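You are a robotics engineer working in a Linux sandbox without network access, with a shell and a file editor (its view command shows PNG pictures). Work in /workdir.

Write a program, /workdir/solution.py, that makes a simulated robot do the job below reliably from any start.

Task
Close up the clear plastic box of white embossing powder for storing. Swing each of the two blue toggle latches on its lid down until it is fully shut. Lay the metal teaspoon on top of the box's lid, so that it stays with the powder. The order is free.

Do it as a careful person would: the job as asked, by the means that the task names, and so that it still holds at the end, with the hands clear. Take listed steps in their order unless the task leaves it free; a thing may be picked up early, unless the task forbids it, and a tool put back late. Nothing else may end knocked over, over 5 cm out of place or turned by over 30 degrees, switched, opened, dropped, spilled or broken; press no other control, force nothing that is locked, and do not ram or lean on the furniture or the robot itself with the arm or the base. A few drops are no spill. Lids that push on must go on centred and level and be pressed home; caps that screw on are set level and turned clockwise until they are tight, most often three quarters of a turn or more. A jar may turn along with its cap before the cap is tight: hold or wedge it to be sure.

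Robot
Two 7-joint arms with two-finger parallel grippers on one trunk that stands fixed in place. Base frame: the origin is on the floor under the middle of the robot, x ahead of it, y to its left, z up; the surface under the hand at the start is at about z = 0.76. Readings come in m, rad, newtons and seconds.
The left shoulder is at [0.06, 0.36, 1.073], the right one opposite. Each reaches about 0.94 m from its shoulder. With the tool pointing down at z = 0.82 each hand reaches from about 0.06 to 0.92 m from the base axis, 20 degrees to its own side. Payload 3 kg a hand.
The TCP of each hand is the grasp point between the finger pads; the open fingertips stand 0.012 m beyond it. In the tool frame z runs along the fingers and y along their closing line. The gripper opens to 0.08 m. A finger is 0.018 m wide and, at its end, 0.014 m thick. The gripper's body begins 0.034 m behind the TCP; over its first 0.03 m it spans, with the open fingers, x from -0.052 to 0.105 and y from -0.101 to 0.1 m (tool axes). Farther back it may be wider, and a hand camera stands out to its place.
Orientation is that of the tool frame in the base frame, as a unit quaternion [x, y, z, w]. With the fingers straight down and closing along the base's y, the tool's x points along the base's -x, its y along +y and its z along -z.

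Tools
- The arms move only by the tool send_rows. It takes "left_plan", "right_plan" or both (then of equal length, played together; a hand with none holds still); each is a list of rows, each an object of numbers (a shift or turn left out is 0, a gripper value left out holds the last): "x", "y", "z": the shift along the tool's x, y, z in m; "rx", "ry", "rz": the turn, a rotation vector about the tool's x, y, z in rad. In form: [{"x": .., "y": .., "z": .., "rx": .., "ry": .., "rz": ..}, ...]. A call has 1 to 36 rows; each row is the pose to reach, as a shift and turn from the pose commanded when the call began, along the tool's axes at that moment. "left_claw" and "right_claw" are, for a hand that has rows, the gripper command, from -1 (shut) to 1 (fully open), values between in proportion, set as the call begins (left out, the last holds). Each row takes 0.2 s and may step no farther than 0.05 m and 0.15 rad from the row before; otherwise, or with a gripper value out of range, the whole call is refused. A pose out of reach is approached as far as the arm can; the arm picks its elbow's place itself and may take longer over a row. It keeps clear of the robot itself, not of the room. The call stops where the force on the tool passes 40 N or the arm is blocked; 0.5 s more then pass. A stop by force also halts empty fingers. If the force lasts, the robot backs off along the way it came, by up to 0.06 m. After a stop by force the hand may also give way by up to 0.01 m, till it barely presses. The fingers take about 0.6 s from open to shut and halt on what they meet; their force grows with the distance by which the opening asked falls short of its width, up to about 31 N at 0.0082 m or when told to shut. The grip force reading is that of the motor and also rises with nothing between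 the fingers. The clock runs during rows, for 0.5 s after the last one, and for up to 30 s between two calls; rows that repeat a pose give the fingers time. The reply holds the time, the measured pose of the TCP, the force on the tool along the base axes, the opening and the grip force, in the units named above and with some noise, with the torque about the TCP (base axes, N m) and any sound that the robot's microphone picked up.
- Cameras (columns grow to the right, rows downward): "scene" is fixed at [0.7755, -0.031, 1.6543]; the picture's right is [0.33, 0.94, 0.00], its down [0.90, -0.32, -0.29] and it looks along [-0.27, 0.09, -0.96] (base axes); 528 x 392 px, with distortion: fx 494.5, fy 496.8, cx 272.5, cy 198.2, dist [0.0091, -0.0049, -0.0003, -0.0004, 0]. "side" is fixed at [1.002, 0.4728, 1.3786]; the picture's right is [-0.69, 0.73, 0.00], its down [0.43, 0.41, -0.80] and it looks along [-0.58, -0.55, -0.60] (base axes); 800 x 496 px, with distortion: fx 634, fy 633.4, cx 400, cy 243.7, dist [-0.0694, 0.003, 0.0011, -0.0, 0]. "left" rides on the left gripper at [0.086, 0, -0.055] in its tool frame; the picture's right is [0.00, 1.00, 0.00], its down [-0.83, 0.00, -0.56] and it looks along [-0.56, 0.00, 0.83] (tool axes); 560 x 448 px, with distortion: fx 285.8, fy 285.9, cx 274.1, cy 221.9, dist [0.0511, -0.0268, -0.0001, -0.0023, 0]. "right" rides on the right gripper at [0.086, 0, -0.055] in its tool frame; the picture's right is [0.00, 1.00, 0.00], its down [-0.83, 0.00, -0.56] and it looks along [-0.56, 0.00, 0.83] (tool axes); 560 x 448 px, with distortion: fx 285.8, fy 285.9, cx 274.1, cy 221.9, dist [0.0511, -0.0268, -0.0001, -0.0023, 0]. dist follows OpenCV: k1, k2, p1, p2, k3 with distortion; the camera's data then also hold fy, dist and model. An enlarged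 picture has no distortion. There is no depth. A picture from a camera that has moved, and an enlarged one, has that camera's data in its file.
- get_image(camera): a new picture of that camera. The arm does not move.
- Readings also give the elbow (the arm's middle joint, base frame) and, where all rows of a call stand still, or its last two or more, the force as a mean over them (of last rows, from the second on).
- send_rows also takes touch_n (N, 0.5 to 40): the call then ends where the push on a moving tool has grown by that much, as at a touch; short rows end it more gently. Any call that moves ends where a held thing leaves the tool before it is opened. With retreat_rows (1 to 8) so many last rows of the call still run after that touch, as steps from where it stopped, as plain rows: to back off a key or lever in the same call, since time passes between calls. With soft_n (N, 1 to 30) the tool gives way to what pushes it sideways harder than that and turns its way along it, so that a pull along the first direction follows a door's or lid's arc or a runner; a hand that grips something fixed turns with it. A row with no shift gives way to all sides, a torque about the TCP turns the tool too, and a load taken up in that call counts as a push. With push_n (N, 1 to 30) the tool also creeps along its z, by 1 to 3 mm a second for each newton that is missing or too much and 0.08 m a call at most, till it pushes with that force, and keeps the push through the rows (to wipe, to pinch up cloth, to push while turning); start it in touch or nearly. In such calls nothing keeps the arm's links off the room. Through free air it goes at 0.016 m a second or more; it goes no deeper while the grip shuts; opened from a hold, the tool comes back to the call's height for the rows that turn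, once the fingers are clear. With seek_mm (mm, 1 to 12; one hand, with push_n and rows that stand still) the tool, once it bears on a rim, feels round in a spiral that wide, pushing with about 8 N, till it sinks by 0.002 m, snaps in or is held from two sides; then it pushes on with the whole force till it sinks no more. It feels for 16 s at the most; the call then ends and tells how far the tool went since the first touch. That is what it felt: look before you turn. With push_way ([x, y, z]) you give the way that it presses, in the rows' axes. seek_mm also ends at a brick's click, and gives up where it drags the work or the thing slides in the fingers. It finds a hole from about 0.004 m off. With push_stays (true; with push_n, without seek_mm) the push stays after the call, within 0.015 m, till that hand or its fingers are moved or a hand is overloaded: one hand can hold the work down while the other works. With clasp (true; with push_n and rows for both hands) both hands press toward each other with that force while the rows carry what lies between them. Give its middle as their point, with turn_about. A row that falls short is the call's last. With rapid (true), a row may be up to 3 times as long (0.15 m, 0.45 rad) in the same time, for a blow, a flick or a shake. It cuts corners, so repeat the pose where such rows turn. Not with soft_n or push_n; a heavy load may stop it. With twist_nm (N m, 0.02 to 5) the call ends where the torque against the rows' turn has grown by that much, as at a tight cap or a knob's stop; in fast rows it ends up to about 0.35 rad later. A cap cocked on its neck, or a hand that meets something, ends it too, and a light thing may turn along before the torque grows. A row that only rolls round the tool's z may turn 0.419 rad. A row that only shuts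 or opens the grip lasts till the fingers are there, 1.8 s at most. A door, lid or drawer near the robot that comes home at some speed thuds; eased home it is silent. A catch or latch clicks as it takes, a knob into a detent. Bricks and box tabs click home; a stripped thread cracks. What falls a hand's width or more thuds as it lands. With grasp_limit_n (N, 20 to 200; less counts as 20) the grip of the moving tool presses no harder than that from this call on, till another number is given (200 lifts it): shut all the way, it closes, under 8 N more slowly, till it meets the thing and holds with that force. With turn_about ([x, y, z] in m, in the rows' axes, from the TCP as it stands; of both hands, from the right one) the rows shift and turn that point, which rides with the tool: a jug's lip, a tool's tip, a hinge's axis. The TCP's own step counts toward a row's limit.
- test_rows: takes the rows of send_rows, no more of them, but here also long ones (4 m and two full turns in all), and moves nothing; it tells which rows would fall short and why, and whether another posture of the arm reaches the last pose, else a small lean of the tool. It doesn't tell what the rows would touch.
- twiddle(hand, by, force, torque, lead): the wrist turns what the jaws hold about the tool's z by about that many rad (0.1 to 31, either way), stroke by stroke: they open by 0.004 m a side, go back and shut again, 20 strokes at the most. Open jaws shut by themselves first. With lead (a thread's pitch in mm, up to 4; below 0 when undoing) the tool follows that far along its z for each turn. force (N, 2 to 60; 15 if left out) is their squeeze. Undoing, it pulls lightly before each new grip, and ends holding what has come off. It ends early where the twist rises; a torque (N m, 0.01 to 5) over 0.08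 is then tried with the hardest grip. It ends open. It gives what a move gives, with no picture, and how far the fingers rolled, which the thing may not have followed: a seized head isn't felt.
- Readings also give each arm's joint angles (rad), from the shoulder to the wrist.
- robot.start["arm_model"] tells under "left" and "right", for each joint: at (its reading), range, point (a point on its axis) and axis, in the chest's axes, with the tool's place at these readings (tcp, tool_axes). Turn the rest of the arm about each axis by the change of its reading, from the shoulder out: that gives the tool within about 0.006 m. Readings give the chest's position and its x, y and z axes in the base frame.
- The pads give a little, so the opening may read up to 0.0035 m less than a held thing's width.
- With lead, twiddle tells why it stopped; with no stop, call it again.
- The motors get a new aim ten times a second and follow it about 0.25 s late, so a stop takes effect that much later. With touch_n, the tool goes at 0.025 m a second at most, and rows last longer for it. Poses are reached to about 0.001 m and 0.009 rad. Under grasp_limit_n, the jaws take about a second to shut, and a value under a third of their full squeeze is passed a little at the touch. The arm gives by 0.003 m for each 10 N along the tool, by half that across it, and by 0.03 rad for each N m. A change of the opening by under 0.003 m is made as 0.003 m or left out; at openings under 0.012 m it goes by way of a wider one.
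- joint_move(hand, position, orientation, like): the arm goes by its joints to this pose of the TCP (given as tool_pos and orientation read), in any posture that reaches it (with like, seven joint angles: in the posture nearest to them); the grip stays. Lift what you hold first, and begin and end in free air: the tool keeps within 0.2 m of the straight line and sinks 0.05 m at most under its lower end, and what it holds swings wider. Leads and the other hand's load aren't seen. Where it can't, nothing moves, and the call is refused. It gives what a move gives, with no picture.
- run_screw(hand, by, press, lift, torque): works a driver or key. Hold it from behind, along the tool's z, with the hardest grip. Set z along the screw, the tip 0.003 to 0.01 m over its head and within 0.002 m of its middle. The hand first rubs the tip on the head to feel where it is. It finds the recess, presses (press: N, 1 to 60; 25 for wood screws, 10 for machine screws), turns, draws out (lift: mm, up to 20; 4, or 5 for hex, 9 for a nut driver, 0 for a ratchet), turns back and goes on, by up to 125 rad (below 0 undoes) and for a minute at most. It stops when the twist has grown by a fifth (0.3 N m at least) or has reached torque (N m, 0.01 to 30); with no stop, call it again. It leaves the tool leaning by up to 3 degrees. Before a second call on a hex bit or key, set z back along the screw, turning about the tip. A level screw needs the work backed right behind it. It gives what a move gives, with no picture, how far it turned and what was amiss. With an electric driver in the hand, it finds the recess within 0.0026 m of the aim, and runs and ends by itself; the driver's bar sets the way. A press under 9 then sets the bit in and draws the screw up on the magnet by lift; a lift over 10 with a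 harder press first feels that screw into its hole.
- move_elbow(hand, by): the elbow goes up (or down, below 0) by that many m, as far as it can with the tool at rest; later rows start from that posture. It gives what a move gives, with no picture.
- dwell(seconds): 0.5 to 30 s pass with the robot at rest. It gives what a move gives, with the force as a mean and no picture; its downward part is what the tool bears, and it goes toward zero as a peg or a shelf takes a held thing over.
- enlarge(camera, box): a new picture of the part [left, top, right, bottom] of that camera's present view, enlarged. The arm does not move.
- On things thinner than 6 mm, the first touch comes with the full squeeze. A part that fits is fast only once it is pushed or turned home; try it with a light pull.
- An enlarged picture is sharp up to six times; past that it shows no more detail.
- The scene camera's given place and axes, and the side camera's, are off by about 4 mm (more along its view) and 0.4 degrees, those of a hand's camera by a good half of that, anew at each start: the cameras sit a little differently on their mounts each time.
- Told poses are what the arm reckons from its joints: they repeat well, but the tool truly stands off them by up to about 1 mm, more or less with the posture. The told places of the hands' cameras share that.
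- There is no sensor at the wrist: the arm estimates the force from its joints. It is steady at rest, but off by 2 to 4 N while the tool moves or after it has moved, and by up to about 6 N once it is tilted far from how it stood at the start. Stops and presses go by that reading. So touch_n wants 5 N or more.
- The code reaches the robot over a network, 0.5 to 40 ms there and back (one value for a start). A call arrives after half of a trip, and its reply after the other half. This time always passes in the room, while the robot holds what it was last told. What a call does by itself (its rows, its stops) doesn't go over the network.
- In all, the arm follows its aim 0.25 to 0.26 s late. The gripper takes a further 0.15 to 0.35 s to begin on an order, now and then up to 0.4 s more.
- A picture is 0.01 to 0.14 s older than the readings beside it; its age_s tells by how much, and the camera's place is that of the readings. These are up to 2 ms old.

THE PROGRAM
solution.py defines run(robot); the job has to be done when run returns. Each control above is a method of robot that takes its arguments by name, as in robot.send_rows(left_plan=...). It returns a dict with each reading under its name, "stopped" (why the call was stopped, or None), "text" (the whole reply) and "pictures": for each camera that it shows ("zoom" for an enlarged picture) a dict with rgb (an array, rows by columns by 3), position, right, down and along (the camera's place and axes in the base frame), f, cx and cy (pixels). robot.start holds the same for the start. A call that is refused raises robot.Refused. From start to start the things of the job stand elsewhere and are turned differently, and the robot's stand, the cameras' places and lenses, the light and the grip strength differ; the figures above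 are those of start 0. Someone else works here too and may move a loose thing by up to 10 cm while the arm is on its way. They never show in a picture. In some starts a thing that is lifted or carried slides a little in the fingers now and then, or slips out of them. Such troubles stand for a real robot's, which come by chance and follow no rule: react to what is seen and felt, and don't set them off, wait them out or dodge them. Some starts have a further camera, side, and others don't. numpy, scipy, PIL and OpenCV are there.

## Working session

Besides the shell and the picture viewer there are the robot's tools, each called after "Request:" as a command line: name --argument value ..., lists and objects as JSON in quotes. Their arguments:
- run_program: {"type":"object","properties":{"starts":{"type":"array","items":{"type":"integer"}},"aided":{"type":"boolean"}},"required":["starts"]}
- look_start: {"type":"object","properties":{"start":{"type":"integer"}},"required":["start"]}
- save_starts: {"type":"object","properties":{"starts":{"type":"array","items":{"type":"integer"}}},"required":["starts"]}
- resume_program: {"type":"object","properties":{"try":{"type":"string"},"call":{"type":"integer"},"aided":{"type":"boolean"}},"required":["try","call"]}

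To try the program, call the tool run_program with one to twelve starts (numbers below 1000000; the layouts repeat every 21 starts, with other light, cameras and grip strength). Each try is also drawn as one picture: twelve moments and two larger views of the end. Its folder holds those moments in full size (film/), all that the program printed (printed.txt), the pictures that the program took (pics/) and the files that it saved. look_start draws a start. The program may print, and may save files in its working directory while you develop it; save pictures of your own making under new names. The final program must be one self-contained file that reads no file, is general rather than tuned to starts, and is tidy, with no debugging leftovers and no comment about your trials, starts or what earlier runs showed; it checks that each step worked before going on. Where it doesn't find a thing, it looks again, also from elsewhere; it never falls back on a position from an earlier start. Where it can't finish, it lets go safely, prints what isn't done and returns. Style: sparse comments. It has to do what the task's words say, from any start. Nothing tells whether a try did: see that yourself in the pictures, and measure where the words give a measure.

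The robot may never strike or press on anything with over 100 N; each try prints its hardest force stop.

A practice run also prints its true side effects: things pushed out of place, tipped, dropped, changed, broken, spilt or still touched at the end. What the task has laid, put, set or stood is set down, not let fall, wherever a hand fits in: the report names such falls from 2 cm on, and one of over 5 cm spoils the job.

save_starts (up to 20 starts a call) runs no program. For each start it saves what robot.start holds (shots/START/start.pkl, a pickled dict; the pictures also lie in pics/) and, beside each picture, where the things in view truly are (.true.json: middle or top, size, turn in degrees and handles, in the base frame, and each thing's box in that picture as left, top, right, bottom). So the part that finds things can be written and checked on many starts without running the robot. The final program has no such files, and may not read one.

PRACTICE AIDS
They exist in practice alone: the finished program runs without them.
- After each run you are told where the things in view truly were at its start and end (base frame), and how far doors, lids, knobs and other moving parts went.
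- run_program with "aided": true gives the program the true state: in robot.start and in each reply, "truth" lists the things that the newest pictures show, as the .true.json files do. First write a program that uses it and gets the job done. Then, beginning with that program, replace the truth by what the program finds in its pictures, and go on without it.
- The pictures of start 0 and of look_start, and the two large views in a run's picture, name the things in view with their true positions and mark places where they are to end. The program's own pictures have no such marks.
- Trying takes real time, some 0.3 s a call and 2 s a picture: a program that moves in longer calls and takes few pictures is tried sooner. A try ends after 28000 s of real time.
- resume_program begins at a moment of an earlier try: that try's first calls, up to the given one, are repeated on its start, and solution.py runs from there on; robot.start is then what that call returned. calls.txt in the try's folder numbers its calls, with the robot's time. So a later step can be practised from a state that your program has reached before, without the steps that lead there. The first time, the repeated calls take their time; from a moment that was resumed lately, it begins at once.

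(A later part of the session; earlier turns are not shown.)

```bash
cd /workdir; cmp solution.py runs/043_start170/solution.py && cmp solution.py dev/main.py && echo "same file"; grep -nE "open\(|truth|log\.txt|imwrite|pickle" solution.py; grep -n "#" solution.py; grep -c slipped runs/04[13]_*/printed.txt | tr '\n' ' '
python - <<'EOF'
import glob, json, cv2, numpy as np
tiles=[]
for d in sorted(glob.glob('runs/043_*')):
    f=sorted(p for p in glob.glob(d+'/pics/*.png'))[-1]
    im=cv2.resize(cv2.imread(f),(420,336)); cv2.putText(im,d[-3:],(8,328),0,0.8,(0,0,255),2); tiles.append(im)
cv2.imwrite('dev/v.png',np.vstack([np.hstack(tiles[i:i+4]) for i in (0,4,8)]))
EOF
```

```text
same file
21:# Spots (x, y) for the left hand; the right hand's mirror them.
23:# Outline (y, z; mm) of an open finger on its camera-side face: the black pad and the grey bone behind it.
27:# The box, about the middle of its lid's top.
31:# Flange, plate and hook of a shut latch about its hinge: (outward, sideways, up) ranges in mm.
35:# The spoon, about the spot under its middle, with the bowl ahead.
52:# Geometry
94:# Vision
244:    # Only the corners pin the lid lengthwise, so that way is scanned for a better fit.
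351:# Motion
504:# Finding and retrying
545:# The latches
606:# The spoon
runs/041_start153/printed.txt:0 runs/043_start159/printed.txt:0 runs/043_start160/printed.txt:0 runs/043_start161/printed.txt:0 runs/043_start162/printed.txt:0 runs/043_start163/printed.txt:0 runs/043_start164/printed.txt:0 runs/043_start165/printed.txt:0 runs/043_start166/printed.txt:0 runs/043_start167/printed.txt:0 runs/043_start168/printed.txt:0 runs/043_start169/printed.txt:0 runs/043_start170/printed.txt:0 
```

View /workdir/dev/v.png

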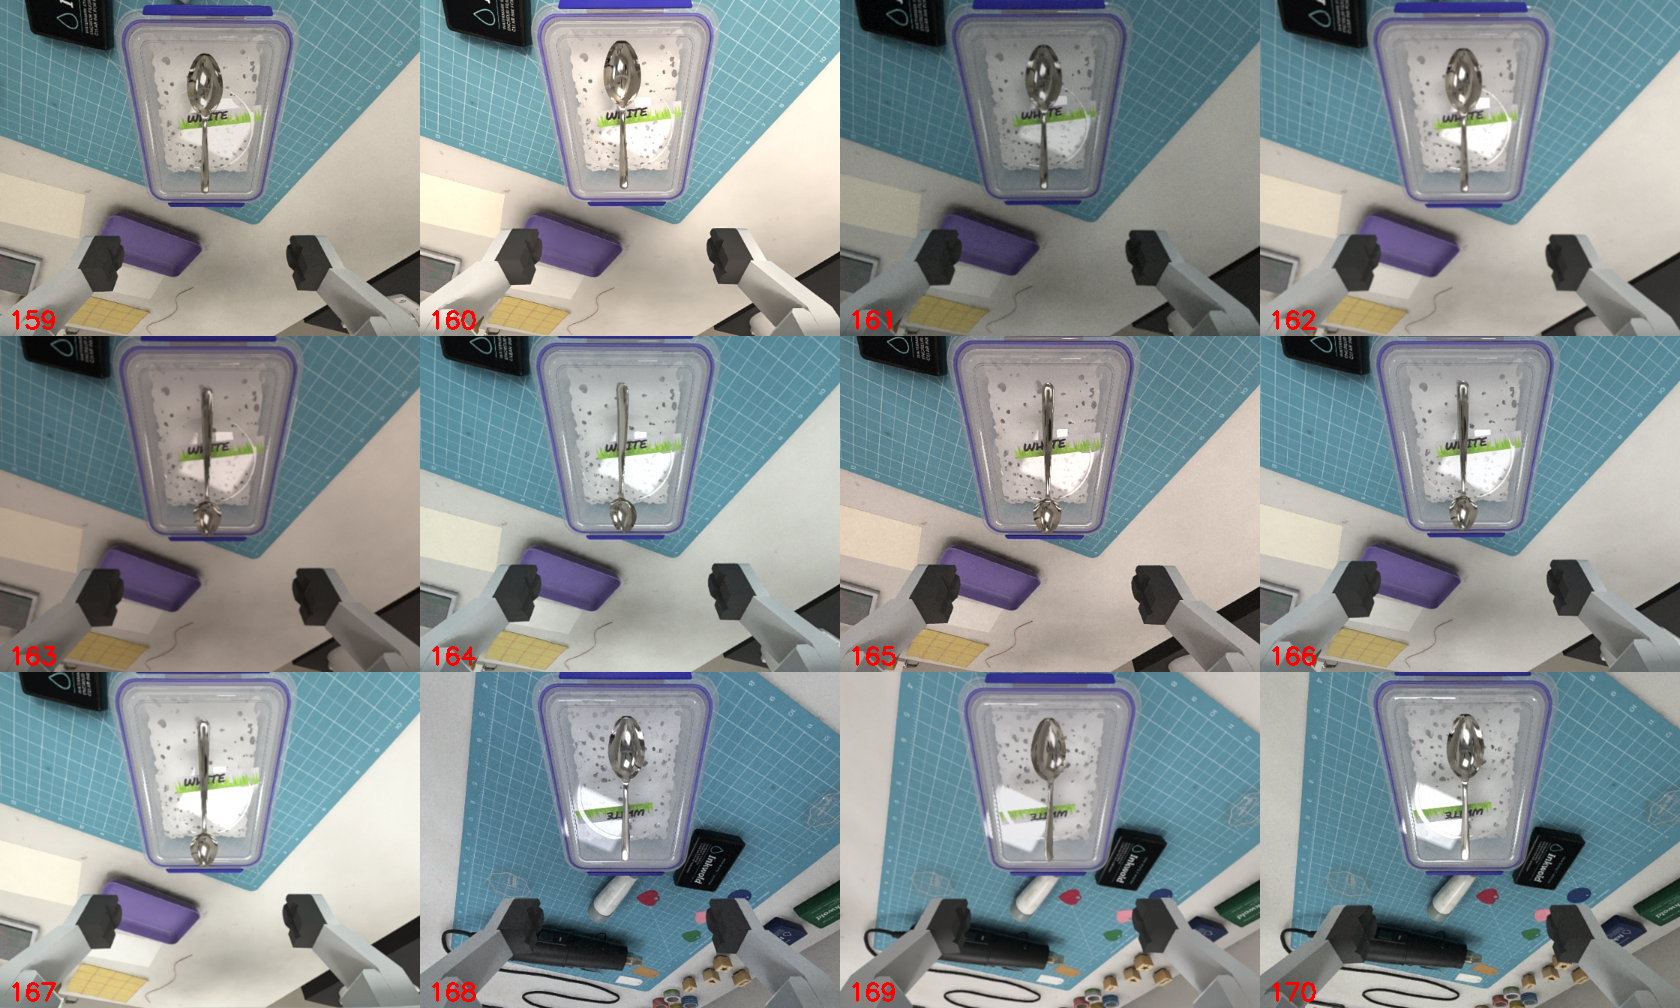

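View /workdir/runs/043_start160/film.png

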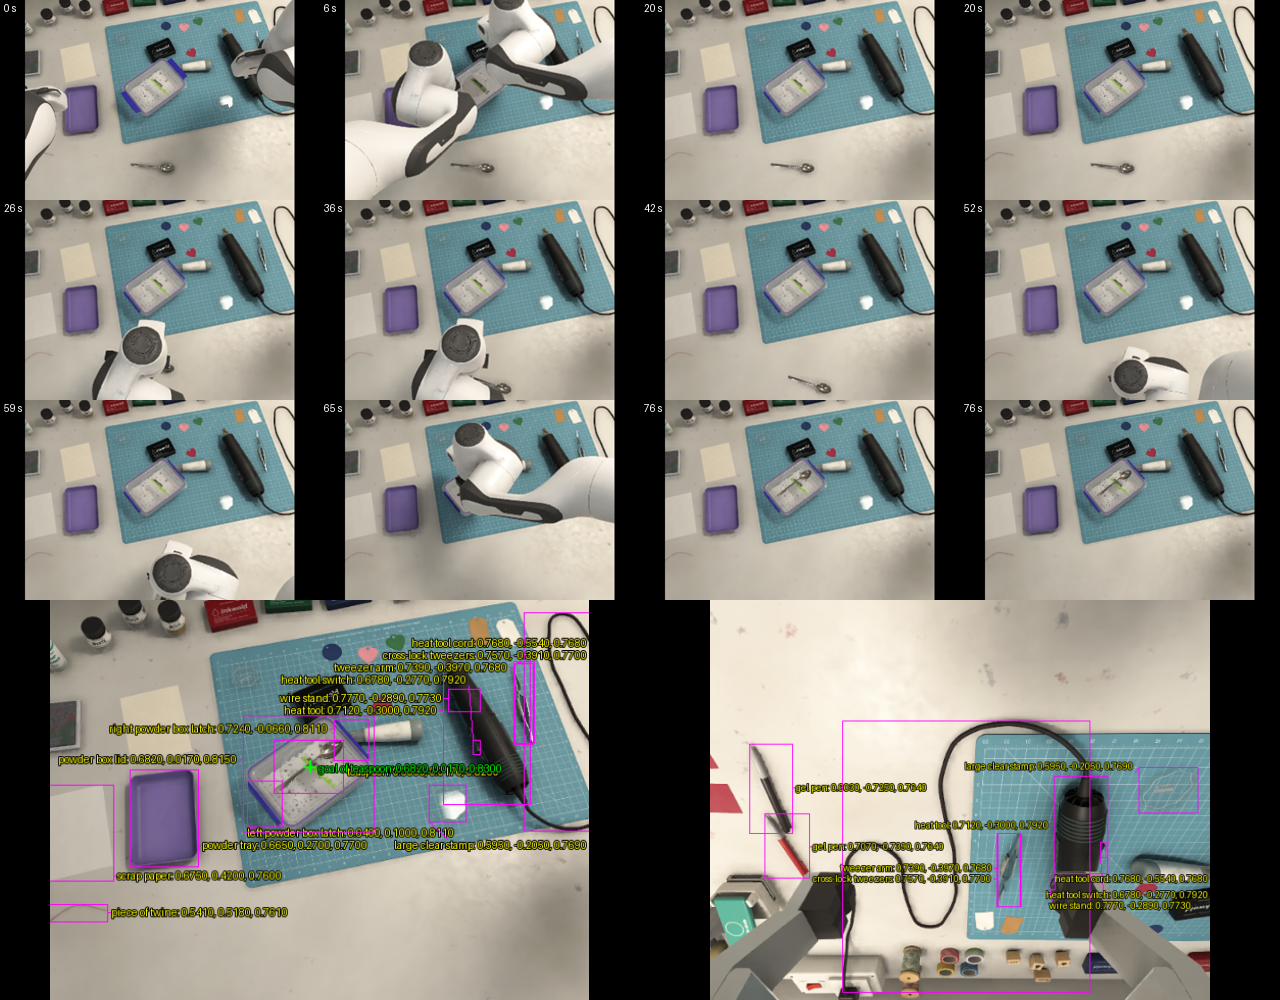

